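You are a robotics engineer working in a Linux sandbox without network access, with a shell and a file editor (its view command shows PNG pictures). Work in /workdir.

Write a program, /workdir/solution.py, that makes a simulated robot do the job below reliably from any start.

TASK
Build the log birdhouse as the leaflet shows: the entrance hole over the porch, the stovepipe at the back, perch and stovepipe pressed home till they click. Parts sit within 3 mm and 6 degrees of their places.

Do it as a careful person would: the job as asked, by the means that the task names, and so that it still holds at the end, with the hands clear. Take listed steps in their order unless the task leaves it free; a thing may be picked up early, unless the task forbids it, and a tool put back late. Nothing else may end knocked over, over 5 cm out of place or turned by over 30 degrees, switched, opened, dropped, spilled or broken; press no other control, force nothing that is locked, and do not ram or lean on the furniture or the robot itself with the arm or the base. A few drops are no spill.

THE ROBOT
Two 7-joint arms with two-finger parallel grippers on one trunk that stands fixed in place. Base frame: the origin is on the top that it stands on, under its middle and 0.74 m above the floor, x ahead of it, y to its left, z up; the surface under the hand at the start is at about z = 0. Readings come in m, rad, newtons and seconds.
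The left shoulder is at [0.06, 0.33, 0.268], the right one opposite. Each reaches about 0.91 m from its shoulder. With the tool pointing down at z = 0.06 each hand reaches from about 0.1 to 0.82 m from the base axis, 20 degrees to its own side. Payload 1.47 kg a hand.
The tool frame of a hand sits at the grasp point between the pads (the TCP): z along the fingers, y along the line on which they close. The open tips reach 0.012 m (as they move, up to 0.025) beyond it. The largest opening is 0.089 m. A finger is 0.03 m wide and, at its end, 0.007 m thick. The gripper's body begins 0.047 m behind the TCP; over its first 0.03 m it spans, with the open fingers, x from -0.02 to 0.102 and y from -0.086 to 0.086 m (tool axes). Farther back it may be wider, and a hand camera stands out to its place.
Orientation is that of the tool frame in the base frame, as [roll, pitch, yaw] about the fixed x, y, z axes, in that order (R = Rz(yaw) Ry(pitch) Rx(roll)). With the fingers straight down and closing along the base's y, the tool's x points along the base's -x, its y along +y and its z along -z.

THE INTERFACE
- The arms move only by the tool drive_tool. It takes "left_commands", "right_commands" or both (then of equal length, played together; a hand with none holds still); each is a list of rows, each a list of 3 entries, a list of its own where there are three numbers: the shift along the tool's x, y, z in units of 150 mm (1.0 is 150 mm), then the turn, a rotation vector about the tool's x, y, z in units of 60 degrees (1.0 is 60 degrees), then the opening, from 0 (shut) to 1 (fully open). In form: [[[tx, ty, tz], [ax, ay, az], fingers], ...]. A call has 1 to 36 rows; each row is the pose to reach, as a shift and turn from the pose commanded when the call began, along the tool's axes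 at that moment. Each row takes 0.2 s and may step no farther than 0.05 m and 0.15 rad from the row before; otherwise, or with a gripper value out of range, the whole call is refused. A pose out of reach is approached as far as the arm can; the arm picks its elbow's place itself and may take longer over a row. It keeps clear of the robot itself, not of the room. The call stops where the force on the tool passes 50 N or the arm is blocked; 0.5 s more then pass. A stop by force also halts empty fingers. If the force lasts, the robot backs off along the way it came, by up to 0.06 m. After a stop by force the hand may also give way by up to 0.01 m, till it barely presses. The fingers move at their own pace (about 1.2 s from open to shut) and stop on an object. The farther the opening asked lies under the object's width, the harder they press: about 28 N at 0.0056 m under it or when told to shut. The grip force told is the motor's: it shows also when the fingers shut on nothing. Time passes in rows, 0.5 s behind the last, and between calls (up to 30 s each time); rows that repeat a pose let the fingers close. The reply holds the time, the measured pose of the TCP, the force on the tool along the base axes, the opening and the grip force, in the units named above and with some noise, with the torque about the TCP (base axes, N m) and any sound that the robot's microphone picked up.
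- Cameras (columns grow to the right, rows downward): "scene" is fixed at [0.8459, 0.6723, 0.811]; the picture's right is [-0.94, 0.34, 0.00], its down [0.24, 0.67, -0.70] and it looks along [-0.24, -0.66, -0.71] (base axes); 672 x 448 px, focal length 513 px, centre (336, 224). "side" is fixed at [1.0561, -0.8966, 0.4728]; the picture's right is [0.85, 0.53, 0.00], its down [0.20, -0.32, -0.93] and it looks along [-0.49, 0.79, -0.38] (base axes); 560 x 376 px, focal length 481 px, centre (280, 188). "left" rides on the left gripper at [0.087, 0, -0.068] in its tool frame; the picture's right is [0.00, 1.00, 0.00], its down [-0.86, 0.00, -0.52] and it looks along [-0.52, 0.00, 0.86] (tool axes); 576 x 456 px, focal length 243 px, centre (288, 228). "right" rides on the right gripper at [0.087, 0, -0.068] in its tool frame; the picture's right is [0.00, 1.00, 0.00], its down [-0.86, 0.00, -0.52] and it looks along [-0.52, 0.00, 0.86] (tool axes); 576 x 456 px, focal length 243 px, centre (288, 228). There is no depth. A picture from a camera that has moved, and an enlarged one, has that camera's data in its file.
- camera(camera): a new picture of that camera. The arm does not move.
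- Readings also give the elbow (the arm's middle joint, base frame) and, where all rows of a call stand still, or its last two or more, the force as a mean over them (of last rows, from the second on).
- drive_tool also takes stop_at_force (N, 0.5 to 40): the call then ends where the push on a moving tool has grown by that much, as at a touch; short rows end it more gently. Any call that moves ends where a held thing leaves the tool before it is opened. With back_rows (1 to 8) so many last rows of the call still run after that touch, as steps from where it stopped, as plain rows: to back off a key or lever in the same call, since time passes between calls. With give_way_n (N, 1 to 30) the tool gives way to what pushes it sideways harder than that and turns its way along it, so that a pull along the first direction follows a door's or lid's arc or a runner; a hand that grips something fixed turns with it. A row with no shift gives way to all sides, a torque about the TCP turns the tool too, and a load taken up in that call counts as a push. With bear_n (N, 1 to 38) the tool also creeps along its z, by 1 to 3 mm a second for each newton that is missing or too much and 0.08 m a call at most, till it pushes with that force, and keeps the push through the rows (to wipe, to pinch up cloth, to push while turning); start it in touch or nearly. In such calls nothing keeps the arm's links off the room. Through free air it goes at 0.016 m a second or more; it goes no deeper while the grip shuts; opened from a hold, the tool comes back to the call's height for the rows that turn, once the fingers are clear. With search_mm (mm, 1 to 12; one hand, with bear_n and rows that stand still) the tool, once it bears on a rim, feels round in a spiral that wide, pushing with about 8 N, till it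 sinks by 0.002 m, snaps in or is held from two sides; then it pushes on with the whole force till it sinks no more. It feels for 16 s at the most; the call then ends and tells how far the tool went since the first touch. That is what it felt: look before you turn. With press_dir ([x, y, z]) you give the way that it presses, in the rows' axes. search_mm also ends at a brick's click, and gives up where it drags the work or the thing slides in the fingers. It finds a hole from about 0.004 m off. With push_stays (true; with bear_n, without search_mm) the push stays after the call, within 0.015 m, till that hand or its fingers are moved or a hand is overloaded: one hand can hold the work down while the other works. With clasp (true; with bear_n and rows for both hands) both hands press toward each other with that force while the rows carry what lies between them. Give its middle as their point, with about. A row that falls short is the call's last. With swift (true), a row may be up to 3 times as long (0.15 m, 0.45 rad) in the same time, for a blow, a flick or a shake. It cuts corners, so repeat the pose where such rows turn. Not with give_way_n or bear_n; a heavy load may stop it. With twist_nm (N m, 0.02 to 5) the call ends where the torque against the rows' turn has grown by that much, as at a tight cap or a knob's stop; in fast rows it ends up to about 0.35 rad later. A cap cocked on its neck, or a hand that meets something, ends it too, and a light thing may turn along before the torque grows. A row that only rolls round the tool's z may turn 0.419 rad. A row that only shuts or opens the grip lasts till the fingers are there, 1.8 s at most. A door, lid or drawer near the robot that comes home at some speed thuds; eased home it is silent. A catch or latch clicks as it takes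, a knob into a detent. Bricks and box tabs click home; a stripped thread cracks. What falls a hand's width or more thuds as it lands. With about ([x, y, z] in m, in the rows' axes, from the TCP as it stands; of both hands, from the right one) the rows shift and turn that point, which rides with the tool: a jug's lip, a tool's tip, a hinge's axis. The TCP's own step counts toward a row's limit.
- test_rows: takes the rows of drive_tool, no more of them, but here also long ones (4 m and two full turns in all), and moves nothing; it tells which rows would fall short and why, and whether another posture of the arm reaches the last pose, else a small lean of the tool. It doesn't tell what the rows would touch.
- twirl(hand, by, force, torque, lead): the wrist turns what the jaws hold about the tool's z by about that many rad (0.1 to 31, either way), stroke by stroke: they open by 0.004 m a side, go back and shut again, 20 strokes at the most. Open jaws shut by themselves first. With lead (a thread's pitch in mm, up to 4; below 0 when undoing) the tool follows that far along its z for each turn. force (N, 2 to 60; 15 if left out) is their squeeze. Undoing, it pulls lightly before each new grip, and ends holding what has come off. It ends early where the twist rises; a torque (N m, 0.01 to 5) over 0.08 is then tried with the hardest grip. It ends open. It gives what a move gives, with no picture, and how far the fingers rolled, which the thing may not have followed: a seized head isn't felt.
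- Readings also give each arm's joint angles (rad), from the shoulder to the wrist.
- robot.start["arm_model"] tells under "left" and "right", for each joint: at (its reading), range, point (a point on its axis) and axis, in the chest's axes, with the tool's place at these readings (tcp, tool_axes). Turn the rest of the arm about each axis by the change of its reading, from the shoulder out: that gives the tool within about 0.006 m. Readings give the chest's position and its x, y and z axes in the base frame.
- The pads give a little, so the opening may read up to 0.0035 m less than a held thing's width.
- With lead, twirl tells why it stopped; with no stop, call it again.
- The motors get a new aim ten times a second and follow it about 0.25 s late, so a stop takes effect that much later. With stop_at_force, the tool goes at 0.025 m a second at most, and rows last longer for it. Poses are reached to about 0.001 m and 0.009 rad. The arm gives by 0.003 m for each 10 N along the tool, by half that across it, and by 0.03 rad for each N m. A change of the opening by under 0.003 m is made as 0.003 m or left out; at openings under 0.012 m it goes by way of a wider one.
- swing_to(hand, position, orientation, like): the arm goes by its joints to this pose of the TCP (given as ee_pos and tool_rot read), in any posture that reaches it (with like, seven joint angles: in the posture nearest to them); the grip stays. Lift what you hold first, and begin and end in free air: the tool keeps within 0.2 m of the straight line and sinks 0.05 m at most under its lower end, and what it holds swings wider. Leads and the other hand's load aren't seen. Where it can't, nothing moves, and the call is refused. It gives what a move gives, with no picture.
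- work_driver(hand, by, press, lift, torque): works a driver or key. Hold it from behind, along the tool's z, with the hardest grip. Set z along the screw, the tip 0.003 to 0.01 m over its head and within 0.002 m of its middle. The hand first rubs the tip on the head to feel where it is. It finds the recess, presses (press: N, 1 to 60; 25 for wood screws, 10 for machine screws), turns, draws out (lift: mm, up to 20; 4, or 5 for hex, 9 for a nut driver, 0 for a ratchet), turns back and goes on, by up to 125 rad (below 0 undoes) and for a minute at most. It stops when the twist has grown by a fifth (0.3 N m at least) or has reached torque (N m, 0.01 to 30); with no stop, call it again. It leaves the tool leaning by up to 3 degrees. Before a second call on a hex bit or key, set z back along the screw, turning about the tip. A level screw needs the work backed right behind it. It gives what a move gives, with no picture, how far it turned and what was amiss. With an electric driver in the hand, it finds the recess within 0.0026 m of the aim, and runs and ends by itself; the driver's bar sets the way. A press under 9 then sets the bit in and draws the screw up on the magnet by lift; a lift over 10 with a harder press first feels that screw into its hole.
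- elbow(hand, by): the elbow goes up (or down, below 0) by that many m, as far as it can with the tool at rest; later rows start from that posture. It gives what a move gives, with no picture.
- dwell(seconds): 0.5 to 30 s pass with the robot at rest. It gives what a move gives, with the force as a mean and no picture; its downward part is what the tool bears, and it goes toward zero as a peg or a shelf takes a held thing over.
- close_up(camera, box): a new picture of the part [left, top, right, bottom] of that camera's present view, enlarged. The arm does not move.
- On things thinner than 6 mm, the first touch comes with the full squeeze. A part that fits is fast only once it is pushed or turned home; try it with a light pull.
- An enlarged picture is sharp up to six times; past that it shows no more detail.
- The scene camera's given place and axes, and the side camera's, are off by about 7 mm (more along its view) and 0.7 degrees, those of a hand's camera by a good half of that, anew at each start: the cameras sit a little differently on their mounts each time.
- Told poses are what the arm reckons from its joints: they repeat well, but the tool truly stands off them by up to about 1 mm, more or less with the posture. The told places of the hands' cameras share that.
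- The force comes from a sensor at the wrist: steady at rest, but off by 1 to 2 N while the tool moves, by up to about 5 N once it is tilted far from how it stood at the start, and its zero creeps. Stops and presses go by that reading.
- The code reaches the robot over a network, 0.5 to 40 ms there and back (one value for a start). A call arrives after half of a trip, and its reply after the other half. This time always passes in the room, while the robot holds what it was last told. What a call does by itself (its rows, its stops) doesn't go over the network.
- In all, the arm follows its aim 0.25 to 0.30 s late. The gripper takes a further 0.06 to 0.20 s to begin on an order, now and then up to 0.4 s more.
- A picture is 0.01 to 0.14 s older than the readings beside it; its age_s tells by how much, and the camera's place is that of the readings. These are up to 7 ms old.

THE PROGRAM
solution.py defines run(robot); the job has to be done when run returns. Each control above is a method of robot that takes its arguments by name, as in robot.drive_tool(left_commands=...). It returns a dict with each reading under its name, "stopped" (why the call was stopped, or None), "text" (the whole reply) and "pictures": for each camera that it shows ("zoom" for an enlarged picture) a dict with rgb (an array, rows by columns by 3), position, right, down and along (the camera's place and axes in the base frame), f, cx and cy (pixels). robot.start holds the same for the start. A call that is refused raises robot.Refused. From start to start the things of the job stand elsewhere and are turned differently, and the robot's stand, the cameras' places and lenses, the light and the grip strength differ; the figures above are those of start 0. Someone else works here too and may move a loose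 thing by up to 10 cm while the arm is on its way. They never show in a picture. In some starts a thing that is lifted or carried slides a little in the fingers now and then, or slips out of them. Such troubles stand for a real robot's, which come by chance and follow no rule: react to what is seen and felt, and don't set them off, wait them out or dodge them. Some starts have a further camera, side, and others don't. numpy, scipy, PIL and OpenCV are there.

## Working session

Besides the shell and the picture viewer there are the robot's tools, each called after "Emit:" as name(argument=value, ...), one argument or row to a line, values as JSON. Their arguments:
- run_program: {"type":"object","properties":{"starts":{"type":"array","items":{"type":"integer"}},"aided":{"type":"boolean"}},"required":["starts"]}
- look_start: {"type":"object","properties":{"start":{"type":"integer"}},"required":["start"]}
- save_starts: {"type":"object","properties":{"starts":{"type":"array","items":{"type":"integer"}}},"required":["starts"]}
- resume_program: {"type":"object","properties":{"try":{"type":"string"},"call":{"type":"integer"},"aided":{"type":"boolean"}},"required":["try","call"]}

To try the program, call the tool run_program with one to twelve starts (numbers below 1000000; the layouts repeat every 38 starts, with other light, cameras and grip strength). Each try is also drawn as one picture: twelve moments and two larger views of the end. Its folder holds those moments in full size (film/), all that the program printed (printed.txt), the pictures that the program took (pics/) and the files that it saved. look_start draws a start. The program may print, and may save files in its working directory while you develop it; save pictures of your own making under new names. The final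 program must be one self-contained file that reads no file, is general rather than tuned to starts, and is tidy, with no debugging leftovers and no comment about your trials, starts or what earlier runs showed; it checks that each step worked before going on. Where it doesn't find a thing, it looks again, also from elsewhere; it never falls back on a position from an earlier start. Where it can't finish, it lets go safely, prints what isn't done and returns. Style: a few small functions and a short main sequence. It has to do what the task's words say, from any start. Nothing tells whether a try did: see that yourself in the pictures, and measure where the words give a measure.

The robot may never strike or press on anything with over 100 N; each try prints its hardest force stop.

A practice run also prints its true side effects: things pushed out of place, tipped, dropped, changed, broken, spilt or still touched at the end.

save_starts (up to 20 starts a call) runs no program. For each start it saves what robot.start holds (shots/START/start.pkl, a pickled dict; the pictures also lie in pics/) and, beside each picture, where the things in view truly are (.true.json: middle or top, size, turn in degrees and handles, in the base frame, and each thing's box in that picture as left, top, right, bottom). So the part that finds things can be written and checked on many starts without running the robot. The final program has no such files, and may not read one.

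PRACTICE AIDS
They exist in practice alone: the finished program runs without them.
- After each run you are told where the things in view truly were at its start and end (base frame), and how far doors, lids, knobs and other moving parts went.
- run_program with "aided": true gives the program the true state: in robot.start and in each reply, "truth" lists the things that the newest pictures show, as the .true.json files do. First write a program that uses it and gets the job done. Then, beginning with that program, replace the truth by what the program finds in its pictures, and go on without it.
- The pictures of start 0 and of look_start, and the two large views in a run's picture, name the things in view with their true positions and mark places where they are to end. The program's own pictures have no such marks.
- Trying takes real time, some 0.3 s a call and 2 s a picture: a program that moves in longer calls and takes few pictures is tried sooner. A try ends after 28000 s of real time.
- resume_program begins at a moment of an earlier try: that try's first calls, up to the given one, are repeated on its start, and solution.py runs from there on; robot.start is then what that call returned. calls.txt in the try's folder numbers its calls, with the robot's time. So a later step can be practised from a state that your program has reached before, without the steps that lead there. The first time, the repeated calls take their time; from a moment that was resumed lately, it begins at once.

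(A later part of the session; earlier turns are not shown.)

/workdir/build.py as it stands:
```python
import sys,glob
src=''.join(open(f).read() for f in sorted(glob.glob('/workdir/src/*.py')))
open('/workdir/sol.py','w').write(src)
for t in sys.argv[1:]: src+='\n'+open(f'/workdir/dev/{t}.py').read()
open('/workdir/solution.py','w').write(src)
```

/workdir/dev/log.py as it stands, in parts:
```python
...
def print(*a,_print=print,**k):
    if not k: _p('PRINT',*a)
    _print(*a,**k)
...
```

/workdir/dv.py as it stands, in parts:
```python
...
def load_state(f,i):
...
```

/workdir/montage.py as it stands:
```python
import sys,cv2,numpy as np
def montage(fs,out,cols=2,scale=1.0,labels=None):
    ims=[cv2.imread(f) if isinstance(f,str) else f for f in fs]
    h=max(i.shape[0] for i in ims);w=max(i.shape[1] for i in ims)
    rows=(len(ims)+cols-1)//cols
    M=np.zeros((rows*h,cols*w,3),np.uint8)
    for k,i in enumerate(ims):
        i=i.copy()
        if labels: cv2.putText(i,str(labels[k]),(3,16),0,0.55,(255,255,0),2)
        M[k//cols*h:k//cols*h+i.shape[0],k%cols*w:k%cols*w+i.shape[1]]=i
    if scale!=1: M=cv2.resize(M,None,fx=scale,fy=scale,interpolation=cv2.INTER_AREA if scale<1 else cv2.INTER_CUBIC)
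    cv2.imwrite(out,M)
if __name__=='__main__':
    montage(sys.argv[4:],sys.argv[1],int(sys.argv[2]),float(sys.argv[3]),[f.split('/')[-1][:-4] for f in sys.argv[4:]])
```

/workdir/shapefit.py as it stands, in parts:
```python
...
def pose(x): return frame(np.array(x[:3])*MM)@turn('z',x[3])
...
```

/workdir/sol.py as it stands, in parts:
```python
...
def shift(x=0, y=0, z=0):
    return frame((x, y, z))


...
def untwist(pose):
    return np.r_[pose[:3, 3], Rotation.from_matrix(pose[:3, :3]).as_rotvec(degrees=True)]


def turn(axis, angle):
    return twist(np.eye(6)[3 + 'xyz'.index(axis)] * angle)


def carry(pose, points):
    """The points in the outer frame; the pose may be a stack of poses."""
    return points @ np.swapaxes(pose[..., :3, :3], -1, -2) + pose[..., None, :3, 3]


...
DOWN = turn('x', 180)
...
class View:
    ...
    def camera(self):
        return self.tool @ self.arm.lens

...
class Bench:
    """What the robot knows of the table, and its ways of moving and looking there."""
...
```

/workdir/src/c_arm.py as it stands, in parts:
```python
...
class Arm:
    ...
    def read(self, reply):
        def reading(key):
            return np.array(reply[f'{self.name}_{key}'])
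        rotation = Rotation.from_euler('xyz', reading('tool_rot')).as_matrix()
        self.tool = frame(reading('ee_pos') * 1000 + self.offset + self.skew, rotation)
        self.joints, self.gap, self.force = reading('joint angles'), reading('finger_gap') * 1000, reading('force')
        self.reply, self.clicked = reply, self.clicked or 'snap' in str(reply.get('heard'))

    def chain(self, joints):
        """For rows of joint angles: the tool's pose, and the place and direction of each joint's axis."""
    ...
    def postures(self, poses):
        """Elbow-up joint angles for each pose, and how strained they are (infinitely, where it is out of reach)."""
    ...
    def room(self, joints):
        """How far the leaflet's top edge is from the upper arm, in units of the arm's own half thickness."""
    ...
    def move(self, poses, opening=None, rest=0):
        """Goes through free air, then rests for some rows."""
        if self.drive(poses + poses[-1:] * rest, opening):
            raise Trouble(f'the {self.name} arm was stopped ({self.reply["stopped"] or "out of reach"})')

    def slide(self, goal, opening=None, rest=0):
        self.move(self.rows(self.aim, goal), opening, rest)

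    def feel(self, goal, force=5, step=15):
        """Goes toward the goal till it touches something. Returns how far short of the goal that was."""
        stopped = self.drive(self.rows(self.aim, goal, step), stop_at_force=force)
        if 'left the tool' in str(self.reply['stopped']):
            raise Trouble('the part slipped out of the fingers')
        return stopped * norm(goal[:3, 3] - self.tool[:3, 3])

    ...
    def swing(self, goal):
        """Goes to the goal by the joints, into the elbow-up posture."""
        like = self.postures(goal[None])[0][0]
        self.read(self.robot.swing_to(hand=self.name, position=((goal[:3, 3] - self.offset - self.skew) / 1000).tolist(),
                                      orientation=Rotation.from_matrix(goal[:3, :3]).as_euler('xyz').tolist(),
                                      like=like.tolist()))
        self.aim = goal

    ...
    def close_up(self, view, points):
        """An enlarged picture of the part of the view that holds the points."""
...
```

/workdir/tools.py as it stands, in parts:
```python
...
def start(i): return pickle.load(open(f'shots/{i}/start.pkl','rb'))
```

```bash
cd /workdir && for s in 9 4; do echo == $s; grep -v "^ *File\|^    \|Traceback" runs/019_start$s/log.txt | cut -c1-210 | grep "FETCH\|DETOUR\|PRINT\|LOSE\|!!\|stop\|text\|FOUND" | sed -n '8,60p' | uniq -f2 | head -44; done
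```

```text
== 9
 187  328s FOUND; missing [] [('si', 466, 90, 9, 0)]
 187  328s FETCH sill left cost 1.0 at [466.3  90.1   9. ] to [465.6 -97.3  20. ] tilt 0/0 G [ 0.   0.  26.9] open 32 real 436
 206  362s FETCH log right cost 3.0 at [ 508.8 -248.5   19.4] to [513.6 -49.3  31.4] tilt 8/8 G [-0.  -3.  21.7] open 32 real 476
 231  405s FETCH log right cost 1.2 at [ 400.9 -248.3   19.7] to [417.6 -49.3  31.4] tilt 0/0 G [ 0.  -0.  16.9] open 32 real 521
 252  436s FETCH log right cost 1.3 at [ 454.5 -248.2   19.5] to [465.6  -1.3  42.3] tilt 0/0 G [ 0.   0.  19.4] open 32 real 562
 256  441s PRINT log: the log is not where it was
 256  441s FETCH log right cost 0.9 at [ 562.4 -248.5   19.4] to [465.6  -1.3  42.3] tilt 0/0 G [ 0.  -0.  19.4] open 32 real 570
 277  473s FETCH log right cost 0.9 at [ 616.1 -248.6   19.5] to [465.6 -97.3  42.3] tilt 0/0 G [ 0.   0.  19.4] open 32 real 610
 298  506s FETCH log right cost 2.2 at [ 670.2 -248.9   19.4] to [513.6 -49.3  53.2] tilt 0/0 G [-20.    0.   19.4] open 32 real 656
 324  547s FETCH log right cost 1.5 at [ 401.5 -418.9   19.5] to [417.6 -49.3  53.2] tilt 15/15 G [ 5.2 -0.  21.5] open 32 real 703
 351  590s FETCH log right cost 1.2 at [ 455.1 -418.9   19.6] to [465.6  -1.3  64.1] tilt 0/0 G [-0.  -0.  19.4] open 32 real 747
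 377  630s FETCH log right cost 1.1 at [ 508.7 -418.9   19.6] to [465.6 -97.3  64.1] tilt 0/0 G [-0.   0.  19.4] open 32 real 789
 402  666s FETCH log right cost 0.9 at [ 562.5 -419.    19.5] to [513.6 -49.3  75. ] tilt 0/0 G [-0.   0.  19.4] open 32 real 830
 428  705s FETCH log right cost 0.8 at [ 616.4 -418.9   19.5] to [417.6 -49.3  75. ] tilt 0/0 G [-0.   0.  19.4] open 32 real 880
 455  747s FETCH log right cost 0.8 at [ 670.1 -418.8   19.5] to [465.6  -1.3  85.9] tilt 0/0 G [-0.   0.  19.4] open 32 real 932
 481  786s PRINT log: the fingers cannot get at the log
 481  786s PRINT    raise Trouble(f'the {name} could not be put in')
 481  786s PRINT END real 1021 leant 0
== 4
 101  187s FETCH sill right cost 6.5 at [673. -98.   9.] to [465.   -2.1  20. ] tilt 5/5 G [ 0.   2.3 26.8] open 32 real 237
 123  232s FETCH sill left cost 7.6 at [703.7 -11.7  10.6] to [464.4 -98.1  20. ] tilt 24/25 G [53.8  0.  28.3] open 32 real 289
 147  275s FETCH log right cost 3.3 at [ 450.6 -227.5   19.6] to [512.7 -50.4  31.4] tilt 17/17 G [-5.2  3.3 23.8] open 32 real 355
 174  324s FETCH log right cost 2.5 at [ 399.1 -249.6   20. ] to [416.7 -49.8  31.4] tilt 8/19 G [-0.   7.  20.7] open 32 real 408
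 179  336s PRINT log: the log is not where it was
 179  336s FETCH log right cost 1.4 at [ 399.8 -250.7   19.7] to [416.7 -49.8  31.4] tilt 15/15 G [-5.2 -0.  19. ] open 32 real 416
 202  366s FETCH log right cost 1.6 at [ 508.6 -249.3   19.5] to [465.   -2.1  42.3] tilt 15/15 G [-5.2  0.  21.5] open 32 real 455
 226  403s FETCH log right cost 1.9 at [ 562.  -249.5   19.6] to [464.4 -98.1  42.3] tilt 15/15 G [-5.2 -0.  21.5] open 32 real 499
 247  435s FETCH log right cost 3.1 at [ 615.  -249.6   19.7] to [512.7 -50.4  53.2] tilt 15/15 G [14.8  0.  19. ] open 32 real 542
 270  468s FETCH log right cost 4.7 at [ 668.9 -248.9   19.6] to [416.7 -49.8  53.2] tilt 31/31 G [10.9  3.1 21.9] open 32 real 598
 274  480s PRINT log: the log is not where it was
 274  480s FETCH log right cost 7.1 at [ 400.1 -420.8   19.6] to [416.7 -49.8  53.2] tilt 30/30 G [32.9  0.  24.6] open 32 real 619
 276  496s PRINT log: the log is not where it was
 276  496s FETCH log right cost 7.5 at [ 453.8 -420.4   19.6] to [416.7 -49.8  53.2] tilt 30/30 G [32.9 -0.  24.6] open 32 real 642
 278  511s PRINT log: the log is not where it was
 278  511s DETOUR log right cost 10.0 at [ 561.2 -419.7   19.6] to [ 450.  -250.    19.8] tilt 30/30 G [55.9  0.  19.6] open 32 real 702
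 299  570s FETCH log right cost 1.3 at [ 450.  -250.    19.8] to [416.7 -49.8  53.2] tilt 15/15 G [-5.2  0.  21.5] open 32 real 747
 323  604s FETCH log right cost 9.7 at [ 507.5 -420.1   19.6] to [465.   -2.1  64.1] tilt 31/31 G [32.9 -3.4 24.3] open 32 real 847
 325  637s PRINT log: the log is not where it was
 325  637s DETOUR log right cost 12.8 at [ 507.8 -417.8   19.7] to [ 470.  -230.    23.8] tilt 30/44 G [55.9 13.7 20.4] open 32 real 897
 329  670s PRINT log: the log is not where it was
 329  670s DETOUR log right cost 15.4 at [ 614.8 -419.3   19.6] to [ 550.  -230.    19.8] tilt 30/30 G [55.9  0.  19.6] open 32 real 946
 331  702s PRINT log: the log is not where it was
 331  702s PRINT log: the fingers cannot get at the log
 331  702s PRINT    raise Trouble(f'the {name} could not be put in')
 331  702s PRINT END real 1121 leant 0
```

```bash
cd /workdir && sed -n '/ 174  324s FETCH/,/ 179  336s FETCH/p;/ 270  468s FETCH/,/ 278  511s DETOUR/p' runs/019_start4/log.txt | cut -c1-170; sed -n '/ 252  436s FETCH/,/ 256  441s FETCH/p' runs/019_start9/log.txt | cut -c1-170; sed -n '/ 123  230s FETCH/,/ 128  241s FETCH/p' runs/019_start2/log.txt | cut -c1-170; python3 montage.py /tmp/m.png 3 0.8 runs/019_start4/d0274_refine.jpg runs/019_start4/d0276_refine.jpg runs/019_start4/d0278_refine.jpg runs/019_start9/d0254_refine.jpg runs/019_start9/d0256_refine.jpg runs/019_start4/d0179_refine.jpg
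```

```text
 174  324s FETCH log right cost 2.5 at [ 399.1 -249.6   20. ] to [416.7 -49.8  31.4] tilt 8/19 G [-0.   7.  20.7] open 32 real 408
 179  336s  refine log True sup 0.85 [ -1.   -0.8  -0.  -26.6  -0.1   0.3] z 19.7 roll -0
 179  336s  fetched the log is not where it was gap 31.3 q3 -0.39
 179  336s PRINT log: the log is not where it was
 179  336s FETCH log right cost 1.4 at [ 399.8 -250.7   19.7] to [416.7 -49.8  31.4] tilt 15/15 G [-5.2 -0.  19. ] open 32 real 416
 270  468s FETCH log right cost 4.7 at [ 668.9 -248.9   19.6] to [416.7 -49.8  53.2] tilt 31/31 G [10.9  3.1 21.9] open 32 real 598
 272  479s  refine log True sup 0.94 [ 0.7 -0.7  0.1 -0.  -0.  -0.2] z 19.7 roll 0
 274  480s  refine log True sup 0.89 [ -0.    0.   -0.5 120.4   0.   -0. ] z 19.2 roll -60
 274  480s  fetched the log is not where it was gap 31.9 q3 -0.15
 274  480s PRINT log: the log is not where it was
 274  480s FETCH log right cost 7.1 at [ 400.1 -420.8   19.6] to [416.7 -49.8  53.2] tilt 30/30 G [32.9  0.  24.6] open 32 real 619
 276  496s  refine log True sup 0.95 [  2.9   0.4   0.1 146.6  -0.2  -0.1] z 19.7 roll -33
 276  496s  fetched the log is not where it was gap 31.9 q3 -0.24
 276  496s PRINT log: the log is not where it was
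 276  496s FETCH log right cost 7.5 at [ 453.8 -420.4   19.6] to [416.7 -49.8  53.2] tilt 30/30 G [32.9 -0.  24.6] open 32 real 642
 278  511s  refine log True sup 0.93 [  2.7   0.2  -0.  144.2  -0.4   0. ] z 19.6 roll -36
 278  511s  fetched the log is not where it was gap 31.9 q3 -0.24
 278  511s PRINT log: the log is not where it was
 278  511s DETOUR log right cost 10.0 at [ 561.2 -419.7   19.6] to [ 450.  -250.    19.8] tilt 30/30 G [55.9  0.  19.6] open 32 real 702
 252  436s FETCH log right cost 1.3 at [ 454.5 -248.2   19.5] to [465.6  -1.3  42.3] tilt 0/0 G [ 0.   0.  19.4] open 32 real 562
 254  440s  refine log True sup 0.93 [-0.8 -0.1  0.2 -0.   0.   0. ] z 19.7 roll 0
 256  441s  refine log True sup 0.97 [ -0.2   0.1  -0.  137.5   0.   -0. ] z 19.7 roll -43
 256  441s  fetched the log is not where it was gap 31.5 q3 -0.09
 256  441s PRINT log: the log is not where it was
 256  441s FETCH log right cost 0.9 at [ 562.4 -248.5   19.4] to [465.6  -1.3  42.3] tilt 0/0 G [ 0.  -0.  19.4] open 32 real 570
 123  230s FETCH sill left cost 5.5 at [688.1 -52.7   9. ] to [465.2 -98.3  20. ] tilt 12/12 G [-6.4  0.  27.4] open 32 real 304
 126  240s  refine sill True sup 0.81 [2.1 2.4 0.  0.  0.  0.4] z 9.0 roll -0
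 128  241s  refine sill True sup 0.89 [ 0.9  0.3 -0.1  0.  -0.  -0.2] z 9.0 roll -0
 128  241s  fetched the sill is not where it was gap 32.0 q3 0.24
 128  241s PRINT sill: the sill is not where it was
 128  241s FETCH sill left cost 4.2 at [685.4 -49.8   9. ] to [465.2 -98.3  20. ] tilt 12/12 G [-16.4   0.   27.4] open 32 real 313
```

View /tmp/m.png

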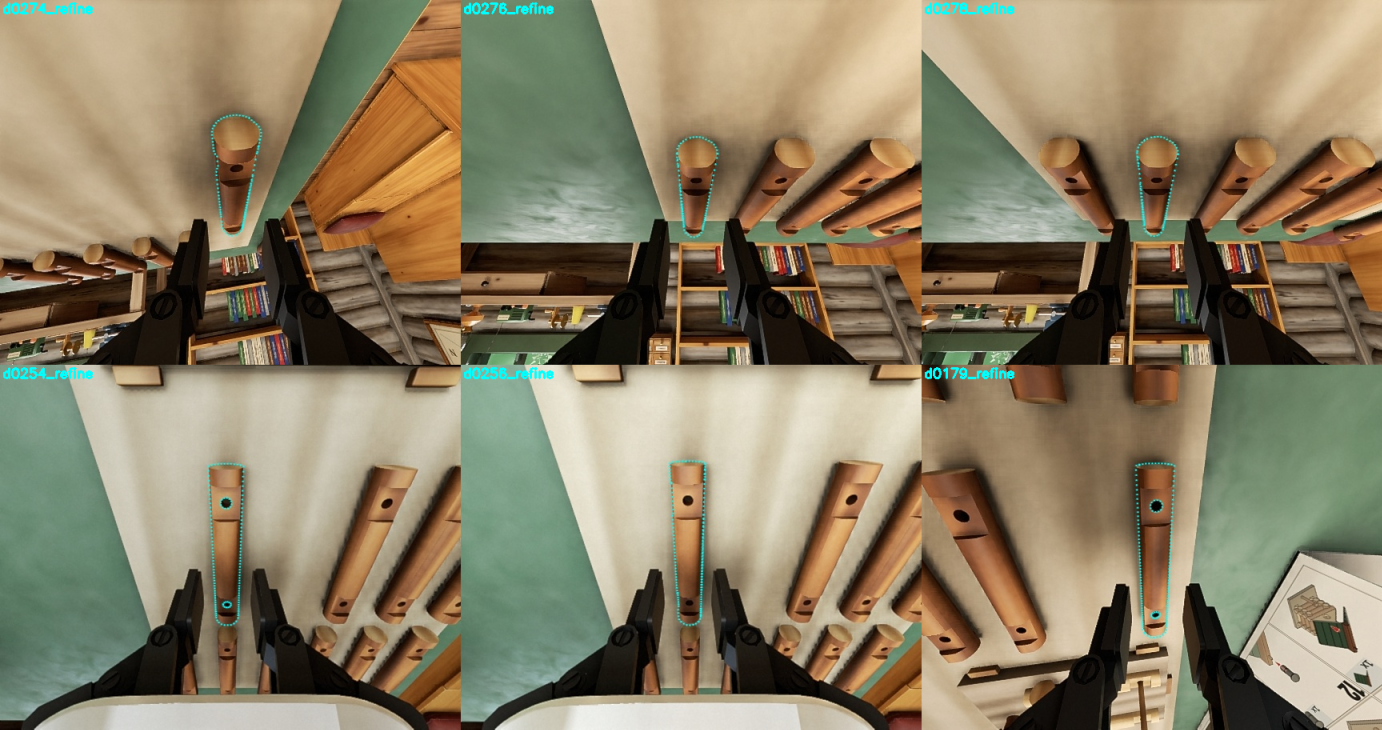

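```bash
cd /workdir && cat dv.py; cat > t_h.py <<'E'
from dv import *
np.set_printoptions(precision=2,suppress=True,linewidth=170)
b=load_state('runs/019_start15/state0061.pkl',15)
a=b.arms[1];L=a.leaflet;print(L.pose[:3,3],untwist(L.pose)[5]);print(carry(L.pose,L.shape[0][0][2:4]))
J=np.array([[0.244, 1.203, 0.026, 0.778, 0.719, 1.765, 0.876],[0.241, 1.239, 0.033, 0.728, 0.712, 1.777, 0.874],[0.195, 1.388, 0.091, 0.438, 0.67, 1.897, 0.963]])
print(a.room(J));T,piv,ax=a.chain(J);print(piv[0]);print(T[:,:3,3])
edge=carry(L.pose,np.linspace(*L.shape[0][0][2:4],40))-a.pivots[1]
up=ax[:,2]*np.sign(ax[:,2,2:])
for k in range(3): print([np.round(v[k]@edge[0]) for v in (ax[:,1],up,np.cross(ax[:,1],up))],[np.round(v[k]@edge[-1]) for v in (ax[:,1],up,np.cross(ax[:,1],up))])
E
python3 t_h.py; ls runs/019_start15/film
```

```text
import pickle,glob,time,json,sys
from montage import montage
exec(open('/workdir/sol.py').read())
np.set_printoptions(precision=2,suppress=True,linewidth=170)
def data(i):
    f=sorted(glob.glob(f'/workdir/runs/*_start{i}/views.pkl'))[0]
    yb,out=pickle.load(open(f,'rb'))
    class Rb: start=pickle.load(open(f'/workdir/shots/{i}/start.pkl','rb'))
    arms={n:Arm(Rb,n) for n in('left','right')};V={}
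    for n,tag,gap,pic,tool in out:
        arms[n].gap=gap;v=View(pic,arms[n]);v.read=tool;V.setdefault((n,tag),[]).append(v)
    return yb,arms,V
def truth(i):
    d=json.load(open(f'/workdir/shots/{i}/pics/000_scene.true.json'));return d['things'] if isinstance(d,dict) else d
def bgr(v): return v.rgb[...,::-1].astype(np.uint8).copy()
def draw(v,items,crop=None,im=None):
    im=bgr(v) if im is None else im
    P=[a[2] for sh,T in items for a in outline(v,sh,T)]
    if not P: return im if not crop else cv2.resize(im,(crop,crop))
    P=np.concatenate(P)
    if crop:
        c=(P.max(0)+P.min(0))/2;k=min(6,crop/((P.max(0)-P.min(0)).max()+30))
        im=cv2.warpAffine(im,np.array([[k,0,crop/2-k*c[0]],[0,k,crop/2-k*c[1]]]),(crop,crop),flags=cv2.INTER_CUBIC);P=(P-c)*k+crop/2
    for p in P: cv2.circle(im,tuple(np.round(p*16).astype(int).tolist()),10,(255,255,0),-1,cv2.LINE_AA,4)
    return im
STARTS=(0,2,3,4,7,8,9,11,15,16,18)
def calibrated(i):
    yb,arms,V=data(i);base=None
    for n,a in arms.items():
        a.board_colour=board_colour(V[n,'survey'])
        B=align(SHAPES['base'],shift(465,yb,20),V[n,'calib'][:1],(6,6,.1,.1,.1,3),(8,6,4,3,2))
        def scene(p): return [(v,v.tool@a.lens@twist(p[:6]),SHAPES['base'],B@twist(p[6:])) for v in V[n,'calibz']]
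        p=settle(scene,[4,4,5,.6,.6,.6,5,5,.1,.1,.1,2],(24,16,10,6,4,3,2,2))
        a.lens=a.lens@twist(p[:6]);B=B@twist(p[6:])
        if base is None: base=B
        a.offset=base[:3,3]-B[:3,3]
    for vs in V.values():
        for v in vs: v.cover([])
    return base,arms,V
def tpose(t):
    return np.array(t['centre'])*1000,t['yaw'],t['tilt']
def load_state(f,i):
    s=pickle.load(open(f,'rb'))
    class Rb: start=pickle.load(open(f'/workdir/shots/{i%38}/start.pkl','rb'))
    b=Bench(Rb);b.fixed=[Part(k,p) for k,p in s['fixed']];b.base=b.fixed[0];b.floor=ground(b.base)
    for k,p,pl in s['parts']:
        q=Part(k,p);q.placed=pl;b.parts.append(q)
    for a in b.arms: a.leaflet=b.fixed[1]
    return b
[282.75  23.5    0.02] 2.997790233282504
[[ 154.54 -193.48  262.3 ]
 [ 132.57  225.94  262.26]]
[1.21 1.2  1.2 ]
[[  60.1  -329.9   268.  ]
 [  60.1  -329.9   268.  ]
 [ 325.47 -263.84  373.38]
 [ 343.47 -257.94  324.34]
 [ 676.99 -169.98  258.9 ]
 [ 676.99 -169.98  258.9 ]
 [ 676.    -93.07  162.57]]
[[582.86 -14.94  75.04]
 [585.18 -14.92  69.7 ]
 [600.48 -31.93  79.66]]
[np.float64(110.0), np.float64(114.0), np.float64(50.0)] [np.float64(522.0), np.float64(189.0), np.float64(79.0)]
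[np.float64(110.0), np.float64(116.0), np.float64(46.0)] [np.float64(522.0), np.float64(190.0), np.float64(72.0)]
[np.float64(116.0), np.float64(116.0), np.float64(27.0)] [np.float64(531.0), np.float64(175.0), np.float64(38.0)]
00_0s.png
01_35s.png
02_62s.png
03_138s.png
04_178s.png
05_252s.png
06_317s.png
07_451s.png
08_564s.png
09_776s.png
10_907s.png
11_1051s.png
```

```bash
cd /workdir && grep -h -B0 "leant on" runs/*/log.txt runs/*/printed.txt 2>/dev/null | cut -c1-150 | head -40; grep -l "leant on" runs/*/log.txt runs/*/printed.txt; cat > solution.py <<'E'
import cv2
def run(robot):
    for cam in ('scene','side'):
        try: p=robot.camera(camera=cam)['pictures'][cam]
        except Exception as e: print(e);continue
        import numpy as np
        P=np.array([.16,-.22,.27])-p['position'];u=p['cx']+p['f']*(P@p['right'])/(P@p['along']);v=p['cy']+p['f']*(P@p['down'])/(P@p['along'])
        h,w=p['rgb'].shape[:2];u=np.clip(u,90,w-90);v=np.clip(v,60,h-60)
        z=robot.close_up(camera=cam,box=[int(u-90),int(v-60),int(u+90),int(v+60)])['pictures']['zoom'];cv2.imwrite(cam+'_z.png',z['rgb'][...,::-1])
    print(robot.start['right_joint angles'])
E
```

```text
  64  142s    !! the left upper arm leant on something, up to 11 N 
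--
  67  147s    !! the left upper arm leant on something, up to 5 N 
--
  69  156s    !! the left upper arm leant on something, up to 21 N 
--
  69  156s    text: left joints allow a turn about the tool's z of: [1.571, -5.585] | the left tool went since the first touch: [0.0002, 0.0012, -0.00
--
  72  158s    !! the left upper arm leant on something, up to 6 N 
  73  159s    !! the left upper arm leant on something, up to 11 N 
--
  78  150s    !! the right upper arm leant on something, up to 6 N [0.244, 1.203, 0.026, 0.778, 0.719, 1.765, 0.876]
--
  84  159s    !! the right upper arm leant on something, up to 5 N [0.241, 1.239, 0.033, 0.728, 0.712, 1.777, 0.874]
--
  92  172s    !! the right upper arm leant on something, up to 5 N [0.195, 1.388, 0.091, 0.438, 0.67, 1.897, 0.963]
  92  172s    text: right hand out of reach, approached as far as the arm can: row 1 (row 1: the arm is stretched; short by 0.008 m and 0.0 rad) | rig
--
 423  678s    !! the right upper arm leant on something, up to 7 N [-1.335, 0.18, 1.682, 2.47, 0.461, 0.346, 0.141]
--
left t 9.6 to [0.735 0.15  0.14 ] err [ 0.2 -0.5  0.9] [-0.11 -0.21 -0.01] q [ 0.372  0.979 -0.251  0.834  0.216  1.346 -1.389] F [-0.2 -0.1  0.2] gap
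left t 10.5 to [0.75 0.15 0.14] err [-5.9 -2.2  9.3] [-0.4  -1.01 -0.01] q [ 0.356  1.023 -0.246  0.735  0.216  1.384 -1.382] F [-0.6  0.1 -0.3] gap 0
left t 11.4 to [0.77 0.15 0.14] err [-22.5  -3.5  14.9] [-0.11 -0.57 -0.05] q [ 0.351  1.037 -0.244  0.693  0.216  1.398 -1.381] F [0.  0.3 0.6] gap 0
left t 12.9 to [0.6  0.15 0.2 ] err [-0.7  0.2 -0.1] [-0.   -0.11  0.  ] q [ 0.562  0.339 -0.278  1.705  0.103  1.08  -1.319] F [-0.3  0.1  0.2] gap 0
--
left t 18.8 to [0.6199 0.15   0.1577] err [-1.0875 -0.9    12.2083] [-0.08 -4.51  0.02] q [ 0.269  1.014 -0.026  0.651  0.143  1.925 -2.875] F [ 0.9 -
--
the left upper arm leant on something, up to 53 N
--
left t 21.9 to [0.4 0.3 0.3] err [ 0.2  0.4 -0.7] [ 0.11 -0.03 -0.13] q [ 0.222 -0.473 -0.108  2.281 -0.052  1.33  -1.435] F [-0.3 -0.1  0.3] gap 0.08
--
left t 105.7 to [0.4869 0.4449 0.1961] err [-0.4523 -0.1484  0.4348] [ 0.02 -0.08  0.13] q [-0.611  0.021  0.161  2.131  0.44   1.147  1.08 ] F [0.2 0
--
left 20 732 [-0.26, 0.698, -0.113, 1.442, 0.119, 0.571, 1.503] [('the left upper arm leant on something, up to 9 N', '')] None
left 0 780 [0.005, 0.901, -0.007, 1.087, 0.0, 0.716, 1.574] [('the left upper arm leant on something, up to 8 N', '')] None
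left -15 780 [0.223, 0.906, 0.066, 1.077, -0.082, 0.724, 1.614] [('the left upper arm leant on something, up to 4 N', '')] None
left -30 792 [0.449, 0.981, 0.143, 0.949, -0.155, 0.782, 1.639] [('the left upper arm leant on something, up to 7 N', '')] None
left -45 816 [0.705, 1.136, 0.225, 0.649, -0.243, 0.932, 1.642] [('the left upper arm leant on something, up to 37 N', '')] stopped in row 1 (left han
--
left 0 816 [0.005, 1.203, -0.014, 0.543, 0.007, 0.955, 1.576] [('the left upper arm leant on something, up to 12 N', '')] None
runs/015_start15/log.txt
runs/019_start15/log.txt
runs/019_start2/log.txt
runs/008_start0/printed.txt
runs/009_start0/printed.txt
runs/013_start0/printed.txt
runs/013_start18/printed.txt
runs/013_start2/printed.txt
runs/013_start9/printed.txt
runs/016_start15/printed.txt
```

Emit:
resume_program(
  try="019_start15",
  call=84,
)

```text
start 15: the program ran to its end; ended at 159 s after 4 calls; force stops 0; side effects: bh perch is still touched; picture: runs/020_start15/film.png
truly, at the start (base frame, m): split sill log middle [0.686, 0.0, 0.014], turned 90.0 degrees; split sill log middle [0.634, 0.0, 0.014], turned 90.0 degrees; notched log middle [0.67, -0.2, 0.02], turned 90.0 degrees; notched log middle [0.67, -0.37, 0.02], turned 90.0 degrees; notched log middle [0.616, -0.2, 0.02], turned 90.0 degrees; notched log middle [0.617, -0.397, 0.02], turned 80.0 degrees; notched log middle [0.562, -0.2, 0.02], turned 90.0 degrees; notched log middle [0.562, -0.37, 0.02], turned 90.0 degrees; notched log middle [0.508, -0.2, 0.02], turned 90.0 degrees; notched log middle [0.508, -0.37, 0.02], turned 90.0 degrees; notched log middle [0.454, -0.2, 0.02], turned 90.0 degrees; notched log middle [0.454, -0.37, 0.02], turned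 90.0 degrees; notched log middle [0.349, -0.111, 0.011], turned -90.0 degrees; notched log middle [0.4, -0.37, 0.02], turned 90.0 degrees; entrance gable middle [0.465, 0.135, 0.049], turned 180.0 degrees; plain gable middle [0.465, 0.195, 0.049], turned 180.0 degrees
truly, at the end (base frame, m): split sill log middle [0.686, 0.0, 0.014], turned 90.0 degrees; split sill log middle [0.634, 0.0, 0.014], turned 90.0 degrees; notched log middle [0.67, -0.2, 0.02], turned 90.0 degrees; notched log middle [0.67, -0.37, 0.02], turned 90.0 degrees; notched log middle [0.616, -0.2, 0.02], turned 90.0 degrees; notched log middle [0.617, -0.397, 0.02], turned 81.0 degrees; notched log middle [0.562, -0.2, 0.02], turned 90.0 degrees; notched log middle [0.562, -0.37, 0.02], turned 90.0 degrees; notched log middle [0.508, -0.2, 0.02], turned 90.0 degrees; notched log middle [0.508, -0.37, 0.02], turned 90.0 degrees; notched log middle [0.454, -0.2, 0.02], turned 90.0 degrees; notched log middle [0.454, -0.37, 0.02], turned 90.0 degrees; notched log middle [0.349, -0.111, 0.011], turned -90.0 degrees; notched log middle [0.4, -0.37, 0.02], turned 90.0 degrees; entrance gable middle [0.465, 0.135, 0.049], turned -180.0 degrees; plain gable middle [0.465, 0.195, 0.049], turned -180.0 degrees
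[0.241, 1.239, 0.033, 0.728, 0.712, 1.777, 0.874]
```

```bash
cd /workdir && ls runs/020_start15/*.png; python3 montage.py /tmp/m.png 2 1 runs/020_start15/*_z.png
```

```text
runs/020_start15/film.png
runs/020_start15/scene_z.png
runs/020_start15/side_z.png
```

View /tmp/m.png

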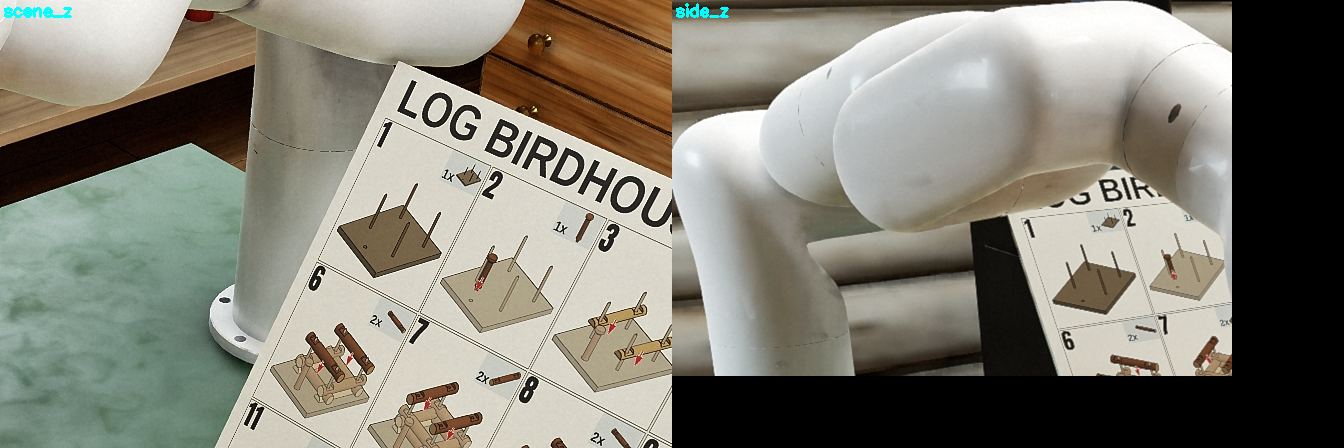

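```bash
cd /workdir && cat > dev/swingtest.py <<'E'
np.set_printoptions(precision=2,suppress=True,linewidth=170)
def solve(arm,T,q1):
    q=arm.postures(T[None])[0]
    d=q1-q[0,0]
    for k in range(30):
        if k<10: q[0,0]+=d/10
        tool,piv,ax=arm.chain(q)
        e=np.c_[(T[None,:3,3]-tool[:,:3,3])/300,Rotation.from_matrix(T[None,:3,:3]@tool[:,:3,:3].transpose(0,2,1)).as_rotvec()]
        R=np.concatenate([np.cross(ax,tool[:,None,:3,3]-piv)/300,ax],2);R[:,0]=0
        q+=np.linalg.solve(R@R.transpose(0,2,1)+.002*np.eye(7),R@e[...,None])[...,0].clip(-.5,.5)
    return q[0]
def run(robot):
    b=Bench(robot);a=b.arms[1]
    for x in b.arms[::-1]: x.swing(x.parking)
    def say(t): print(t,'%.1f'%a.reply['clock'],a.joints,(a.tool[:3,3]-a.aim[:3,3]).round(1),[k for k in a.reply if 'leant' in k])
    for (x,y,yaw,tilt,q1) in ((400,-420,90,0,None),(400,-420,90,0,0.4),(400,-250,-90,15,None),(417,-50,90,0,None),(700,-420,70,30,None),(465,-98,180,30,None),(400,-420,90,0,0.8)):
        T=shift(x,y,170)@turn('z',yaw)@turn('y',tilt)@DOWN
        q=a.postures(T[None])[0][0] if q1 is None else solve(a,T,q1)
        print('like',q)
        try:
            a.read(robot.swing_to(hand='right',position=(T[:3,3]/1000).tolist(),orientation=Rotation.from_matrix(T[:3,:3]).as_euler('xyz').tolist(),like=q.tolist()));a.aim=T
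        except robot.Refused as e: print(e);continue
        say(' swing');a.move([T],rest=1);say(' still');a.slide(shift(z=-60)@T,rest=2);say(' down ');a.feel(shift(z=-100)@T,5);say(' feel ');a.slide(T,rest=2);say(' up   ')
E
python3 build.py swingtest
```

```text
(no output)
```

Emit:
run_program(
  starts=[4],
)

```text
start 4: the program ran to its end; ended at 73 s after 37 calls; force stops 0; side effects: none; picture: runs/021_start4/film.png
truly, at the start (base frame, m): split sill log middle [0.708, -0.012, 0.014], turned -67.0 degrees; split sill log middle [0.634, -0.05, 0.014], turned 90.0 degrees; notched log middle [0.67, -0.25, 0.02], turned 90.0 degrees; notched log middle [0.743, -0.491, 0.011], turned -92.0 degrees; notched log middle [0.616, -0.25, 0.02], turned 90.0 degrees; notched log middle [0.616, -0.42, 0.02], turned 90.0 degrees; notched log middle [0.562, -0.25, 0.02], turned 90.0 degrees; notched log middle [0.562, -0.42, 0.02], turned 90.0 degrees; notched log middle [0.508, -0.25, 0.02], turned 90.0 degrees; notched log middle [0.508, -0.42, 0.02], turned 90.0 degrees; notched log middle [0.45, -0.228, 0.02], turned -100.0 degrees; notched log middle [0.454, -0.42, 0.02], turned 90.0 degrees; notched log middle [0.4, -0.25, 0.02], turned 90.0 degrees; notched log middle [0.4, -0.42, 0.02], turned 90.0 degrees; entrance gable middle [0.637, 0.303, 0.049], turned 89.0 degrees; plain gable middle [0.417, 0.169, 0.049], turned 140.0 degrees
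truly, at the end (base frame, m): split sill log middle [0.708, -0.012, 0.014], turned -67.0 degrees; split sill log middle [0.634, -0.05, 0.014], turned 90.0 degrees; notched log middle [0.67, -0.25, 0.02], turned 90.0 degrees; notched log middle [0.743, -0.491, 0.011], turned -92.0 degrees; notched log middle [0.616, -0.25, 0.02], turned 90.0 degrees; notched log middle [0.616, -0.42, 0.02], turned 90.0 degrees; notched log middle [0.562, -0.25, 0.02], turned 90.0 degrees; notched log middle [0.562, -0.42, 0.02], turned 90.0 degrees; notched log middle [0.508, -0.25, 0.02], turned 90.0 degrees; notched log middle [0.508, -0.42, 0.02], turned 90.0 degrees; notched log middle [0.45, -0.228, 0.02], turned -100.0 degrees; notched log middle [0.454, -0.42, 0.02], turned 90.0 degrees; notched log middle [0.4, -0.25, 0.02], turned 90.0 degrees; notched log middle [0.4, -0.42, 0.02], turned 90.0 degrees; entrance gable middle [0.637, 0.303, 0.049], turned 89.0 degrees; plain gable middle [0.417, 0.169, 0.049], turned 140.0 degrees
0.2] []
 feel  26.9 [ 0.45 -0.11 -0.73  2.66 -0.14  0.57 -1.72] [-0.1  0.1 -0.5] []
 up    28.4 [ 0.38 -0.4  -0.61  2.54 -0.28  0.95 -1.6 ] [-0.7 -0.1 -0.1] []
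like [ 0.09 -0.35  0.    2.59  0.33  0.91  1.46]
 swing 32.6 [ 0.07 -0.35  0.03  2.58  0.34  0.91  1.45] [ 0.1 -0.3 -0.2] []
 still 33.6 [ 0.07 -0.35  0.03  2.59  0.34  0.91  1.45] [ 0.1 -0.4 -0.2] []
 down  34.9 [ 0.09 -0.22  0.03  2.66  0.41  0.71  1.37] [-0.1  0.5 -0.2] []
 feel  37.1 [ 0.11 -0.1   0.03  2.68  0.49  0.58  1.29] [-0.2  0.  -0.1] []
 up    38.7 [ 0.06 -0.35  0.03  2.59  0.34  0.91  1.45] [-0.3 -0.1  0.3] []
like [ 0.66  0.02  0.    2.2  -0.    0.93 -0.91]
 swing 42.1 [ 0.49  0.02  0.18  2.19 -0.    0.93 -0.91] [ 0.4  0.3 -0.2] []
 still 43.0 [ 0.49  0.02  0.18  2.2  -0.    0.93 -0.91] [ 0.5  0.  -0.2] []
 down  44.4 [ 0.49  0.12  0.18  2.27 -0.03  0.76 -0.89] [0.4 0.1 0.1] []
 feel  46.6 [ 0.49  0.21  0.17  2.29 -0.06  0.65 -0.87] [ 0.   0.  -0.1] []
 up    48.1 [ 0.47  0.02  0.19  2.2  -0.    0.93 -0.91] [-0.1 -0.1  0. ] []
like [ 0.04  0.87  0.    0.97 -0.48  1.52 -1.11]
 swing 50.3 [ 0.04  0.87 -0.01  0.97 -0.47  1.52 -1.11] [-0.4 -1.2 -0.3] ['the right upper arm leant on something, up to 7 N']
 still 51.3 [ 0.04  0.87 -0.01  0.98 -0.47  1.51 -1.11] [-0.3 -0.1  0.1] []
 down  52.6 [ 0.04  0.91 -0.01  1.07 -0.48  1.39 -1.05] [-0.4  0.1 -1.2] ['the right upper arm leant on something, up to 13 N']
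 feel  54.8 [ 0.04  0.96 -0.02  1.09 -0.48  1.32 -1.02] [-0.3  0.2 -0.3] ['the right upper arm leant on something, up to 17 N']
 up    56.4 [ 0.04  0.87 -0.02  0.98 -0.47  1.51 -1.11] [-0.3  0.4  0.4] ['the right upper arm leant on something, up to 17 N']
like [ 0.56 -0.14  0.    2.52 -0.75  0.4  -1.94]
 swing 59.0 [ 0.46 -0.14  0.1   2.52 -0.73  0.39 -1.96] [-0.6 -0.2  0.1] []
 still 60.0 [ 0.46 -0.14  0.1   2.52 -0.73  0.39 -1.96] [-0.1 -0.3  0.2] []
 down  61.4 [ 0.4   0.03  0.11  2.51 -1.08  0.29 -1.62] [0.  0.1 0.3] []
 feel  63.6 [ 0.41  0.13  0.09  2.47 -1.32  0.26 -1.4 ] [0. 0. 0.] []
 up    65.2 [ 0.43 -0.14  0.13  2.52 -0.72  0.39 -1.96] [-0.9  0.   0.2] []
like [ 0.8  -0.6  -0.99  2.51 -0.57  1.06 -1.37]
 swing 67.2 [ 0.77 -0.58 -0.97  2.52 -0.55  1.05 -1.39] [-0.8 -0.4 -0.3] []
 still 68.1 [ 0.77 -0.58 -0.96  2.52 -0.55  1.05 -1.39] [-0.5 -0.1 -0.1] []
 down  69.5 [ 0.85 -0.44 -1.13  2.6  -0.55  0.82 -1.42] [-0.3 -1.   0.1] []
 feel  71.8 [ 1.   -0.28 -1.31  2.64 -0.48  0.63 -1.48] [ 0.2 -0.5 -0.2] []
 up    73.4 [ 0.76 -0.57 -0.96  2.52 -0.53  1.04 -1.4 ] [ 0.3 -0.1 -0.1] []
```

```bash
cd /workdir && sed -n '/ 402  666s FETCH/,/ 481  786s PRINT/p' runs/019_start9/log.txt | cut -c1-150 | grep -v "refine\|bed\|fetched"; for s in 2 9 4; do grep -h "seat" runs/019_start$s/log.txt | cut -c11-80; done; ls runs/019_start9/*seat.jpg | tail -3
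```

```text
 402  666s FETCH log right cost 0.9 at [ 562.5 -419.    19.5] to [513.6 -49.3  75. ] tilt 0/0 G [-0.   0.  19.4] open 32 real 830
 409  678s  feel (6,) short 0.0 [-0.4 -0.6 -0.7] F [ 0.  -0.5 -1.1]
 410  680s  feel (4, 1) short 0.0 [-0.3 -0.6  0.4] F [-0.1 -0.3 -1.3]
 413  682s  inhand None gap 22.1 sup 0.95 slip [ 0.5 -0.  -0.7 -0.3  0.4  0.1] vs goal [ 370.3   49.4  -43.7    0.4    0.8 -179.7]
 418  693s  inhand None gap 22.1 sup 0.91 slip [ 0.1  0.  -0.4  0.   0.1 -0. ] vs goal [ 0.2 -0.  46.   0.1  0.3 -0. ]
 420  694s  inhand None gap 22.1 sup 0.91 slip [ 0.1 -0.  -0.2  0.1 -0.1 -0. ] vs goal [ 0.4 -0.  42.  -0.2 -0.1 -0.1]
 423  699s  feel (3.5, 1.5) short 0.0 [ 0.5  0.2 -0.4] F [-0.1 -0.2 -1.4]
 424  701s  feel (10,) short 0.0 [ 0.1 -0.3 -0.3] F [-0.1 -0.1 -1.4]
 425  703s  feel (4, 1) short 2.3 [ 0.3 -0.2  2.3] F [-0.1 -0.4 -1. ]
 428  705s  seat [ 0.1 -0.3  0.   0.  -0.5  0.1] sup 0.77
 428  705s STEP log
 428  705s FETCH log right cost 0.8 at [ 616.4 -418.9   19.5] to [417.6 -49.3  75. ] tilt 0/0 G [-0.   0.  19.4] open 32 real 880
 436  721s  feel (6,) short 0.0 [-0.2  0.1 -0.1] F [-0.1 -0.1 -1.2]
 437  722s  feel (4, 1) short 0.0 [ 0.2 -0.4  0.4] F [ 0.3 -0.2 -1.2]
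 440  725s  inhand None gap 22.1 sup 0.94 slip [ 0.4 -0.  -0.7 -0.5  0.3  0.2] vs goal [ 370.8  199.   -44.     0.5    0.8 -179.4]
 445  736s  inhand None gap 22.1 sup 0.88 slip [ 0.1  0.1 -0.3  0.2  0.  -0. ] vs goal [ 0.3  0.2 46.3  0.3 -0.  -0. ]
 447  737s  inhand None gap 22.1 sup 0.89 slip [ 0.1  0.  -0.2  0.4 -0.1 -0. ] vs goal [ 0.3 -0.1 42.   0.4  0.3 -0.1]
 450  742s  feel (3.5, 1.5) short 0.0 [-0.3  0.2  0.1] F [ 0.4  0.1 -1.3]
 451  744s  feel (10,) short 0.0 [0.  0.5 0.8] F [0.2 0.  0. ]
 452  745s  feel (4, 1) short 7.2 [0.  0.6 7.1] F [ 0.2 -0.2 -0.5]
 455  747s  seat [ 0.4 -0.1 -0.3 -0.1 -1.  -0. ] sup 0.72
 455  747s STEP log
 455  747s FETCH log right cost 0.8 at [ 670.1 -418.8   19.5] to [465.6  -1.3  85.9] tilt 0/0 G [-0.   0.  19.4] open 32 real 932
 463  763s  feel (6,) short 0.0 [-0.2  0.  -1. ] F [ 0.4  0.  -1.4]
 464  764s  feel (4, 1) short 0.0 [-0.3 -0.1 -0.6] F [ 0.4 -0.2 -1.2]
 467  768s  inhand None gap 22.1 sup 1.00 slip [-0.1 -0.  -0.7  0.3  0.1  0.2] vs goal [-205.1  419.1  -54.5    0.2   -0.1  -89.6]
 471  774s  inhand None gap 22.1 sup 0.87 slip [ 0.   0.  -0.3  0.   0.   0. ] vs goal [-0.4  0.4 35.   0.2  0.2 -0.1]
 473  776s  inhand None gap 22.1 sup 0.85 slip [ 0.   0.  -0.1  0.1 -0.1  0. ] vs goal [ 0.1 -0.6 31.8 -0.2 -0.2 -0.1]
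 476  781s  feel (3.5, 1.5) short 0.0 [ 0.4 -0.4 -0.4] F [ 0.3 -0.2 -1.4]
 477  782s  feel (10,) short 0.0 [-0.2 -0.5 -0.4] F [ 0.4  0.2 -1.3]
 478  784s  feel (4, 1) short 3.3 [ 0.1 -0.5  3.3] F [ 0.2 -0.4 -0.1]
 481  786s  seat [-0.3  0.   0.3 -0.2 -0.   0.4] sup 0.83
 481  786s STEP log
 481  786s PRINT log: the fingers cannot get at the log
  seat [ 0.4 -0.2  1.4 -0.1  0.   0. ] sup 0.98
  seat [-0.1  0.1  0.2 -0.   0.2 -0.4] sup 0.98
  seat [-1.9 -0.6 -0.5 -0.1 -0.2 -0. ] sup 0.92
  seat [ 0.   0.1 -0.2 -0.  -0.2 -0. ] sup 0.82
  seat [-0.4  0.2 -0.2 -0.  -0.2  0.1] sup 0.81
  seat [-0.1  0.4 -0.2 -0.  -0.2 -0.2] sup 0.87
  seat [-0.6  0.5  0.1 -0.  -0.2  0.1] sup 0.82
  seat [ 0.3  0.3  0.1 -0.1 -0.4 -0.6] sup 0.82
  seat [ 0.3 -0.2  0.3  0.   0.1 -0.3] sup 0.81
  seat [ 0.1 -0.1  0.5  0.2 -0.2 -0.1] sup 0.89
  seat [ 0.7  0.1 -0.1  0.1  0.2 -0.4] sup 0.82
  seat [ 0.3 -0.2 -0.3 -0.1 -0.2 -0.2] sup 0.83
  seat [ 0.4  0.1 -0.5  0.  -0.1 -0.6] sup 0.82
  seat [ 1.8 -0.4  0.5 -0.   0.4 -0.2] sup 0.83
l(bench, name, bench.bed(name).pose @ seat)
ance(bench, name, seat):
  seat [-0.3 -0.4  0.3 -0.  -0.1 -0. ] sup 0.98
  seat [ 0.2 -0.2  0.3 -0.1 -0.2  0.2] sup 0.86
  seat [ 0.3  0.1 -0.2 -0.  -0.2  0.2] sup 0.80
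  seat [ 0.2 -0.3 -0.1 -0.  -0.5  0. ] sup 0.93
  seat [ 0.2  0.2  0.2 -0.1 -0.8 -0.3] sup 0.95
  seat [-0.1  0.6 -0.1 -0.  -0.3  0.1] sup 0.86
  seat [ 0.9 -0.8  0.  -0.1 -0.1 -0.2] sup 0.85
  seat [ 0.2  0.2 -0.2  0.1 -0.3 -0.1] sup 0.88
  seat [ 0.6 -0.2  0.   0.1 -0.4  0.2] sup 0.87
  seat [ 0.4  0.4 -0.4  0.1  0.1  0.4] sup 0.81
  seat [ 0.1  0.8 -0.1 -0.1 -0.3 -0.2] sup 0.82
  seat [ 0.1 -0.3  0.   0.  -0.5  0.1] sup 0.77
  seat [ 0.4 -0.1 -0.3 -0.1 -1.  -0. ] sup 0.72
  seat [-0.3  0.   0.3 -0.2 -0.   0.4] sup 0.83
l(bench, name, bench.bed(name).pose @ seat)
  seat [ 0.2 -0.2 -0.2 -0.1 -0.4 -0. ] sup 1.00
  seat [ 0.1  0.3 -0.2 -0.  -0.2 -0.4] sup 0.89
  seat [ 0.  0.  0. -0. -0. -0.] sup 0.00
  seat [ 0.4 -0.2 -0.9  0.   0.3  0.2] sup 0.91
  seat [-0.4 -0.4 -0.8 -0.  -0.1 -0.2] sup 0.88
  seat [ 0.3  0.3 -0.4  0.   0.1 -0.3] sup 0.90
  seat [ 0.   0.3 -0.5 -0.1  0.2  0.3] sup 0.88
  seat [-0.   0.3 -0.  -0.   0.1  0.2] sup 0.88
  seat [ 0.1 -0.4 -0.3 -0.2  0.   0.3] sup 0.86
l(bench, name, bench.bed(name).pose @ seat)
runs/019_start9/d0428_seat.jpg
runs/019_start9/d0455_seat.jpg
runs/019_start9/d0481_seat.jpg
```

```bash
cd /workdir && ls runs/019_start9/pics | tail -4; ls runs/019_start9/film; python3 - <<'E'
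import cv2,glob
f=sorted(glob.glob('/workdir/runs/019_start9/pics/*right.png'),key=lambda s:int(s.split('/')[-1].split('_')[0]))
print(f[-7:])
a=cv2.imread(f[-6])[60:340,140:440];b=cv2.imread(f[-1])[60:340,140:440]
cv2.imwrite('/tmp/m.png',cv2.resize(cv2.hconcat([a,b]),None,fx=2,fy=2,interpolation=cv2.INTER_CUBIC))
E
```

```text
520_right.json
520_right.png
528_right.json
528_right.png
00_0s.png
01_27s.png
02_52s.png
03_92s.png
04_150s.png
05_189s.png
06_233s.png
07_294s.png
08_377s.png
09_522s.png
10_651s.png
11_786s.png
['/workdir/runs/019_start9/pics/501_right.png', '/workdir/runs/019_start9/pics/506_right.png', '/workdir/runs/019_start9/pics/508_right.png', '/workdir/runs/019_start9/pics/514_right.png', '/workdir/runs/019_start9/pics/518_right.png', '/workdir/runs/019_start9/pics/520_right.png', '/workdir/runs/019_start9/pics/528_right.png']
```

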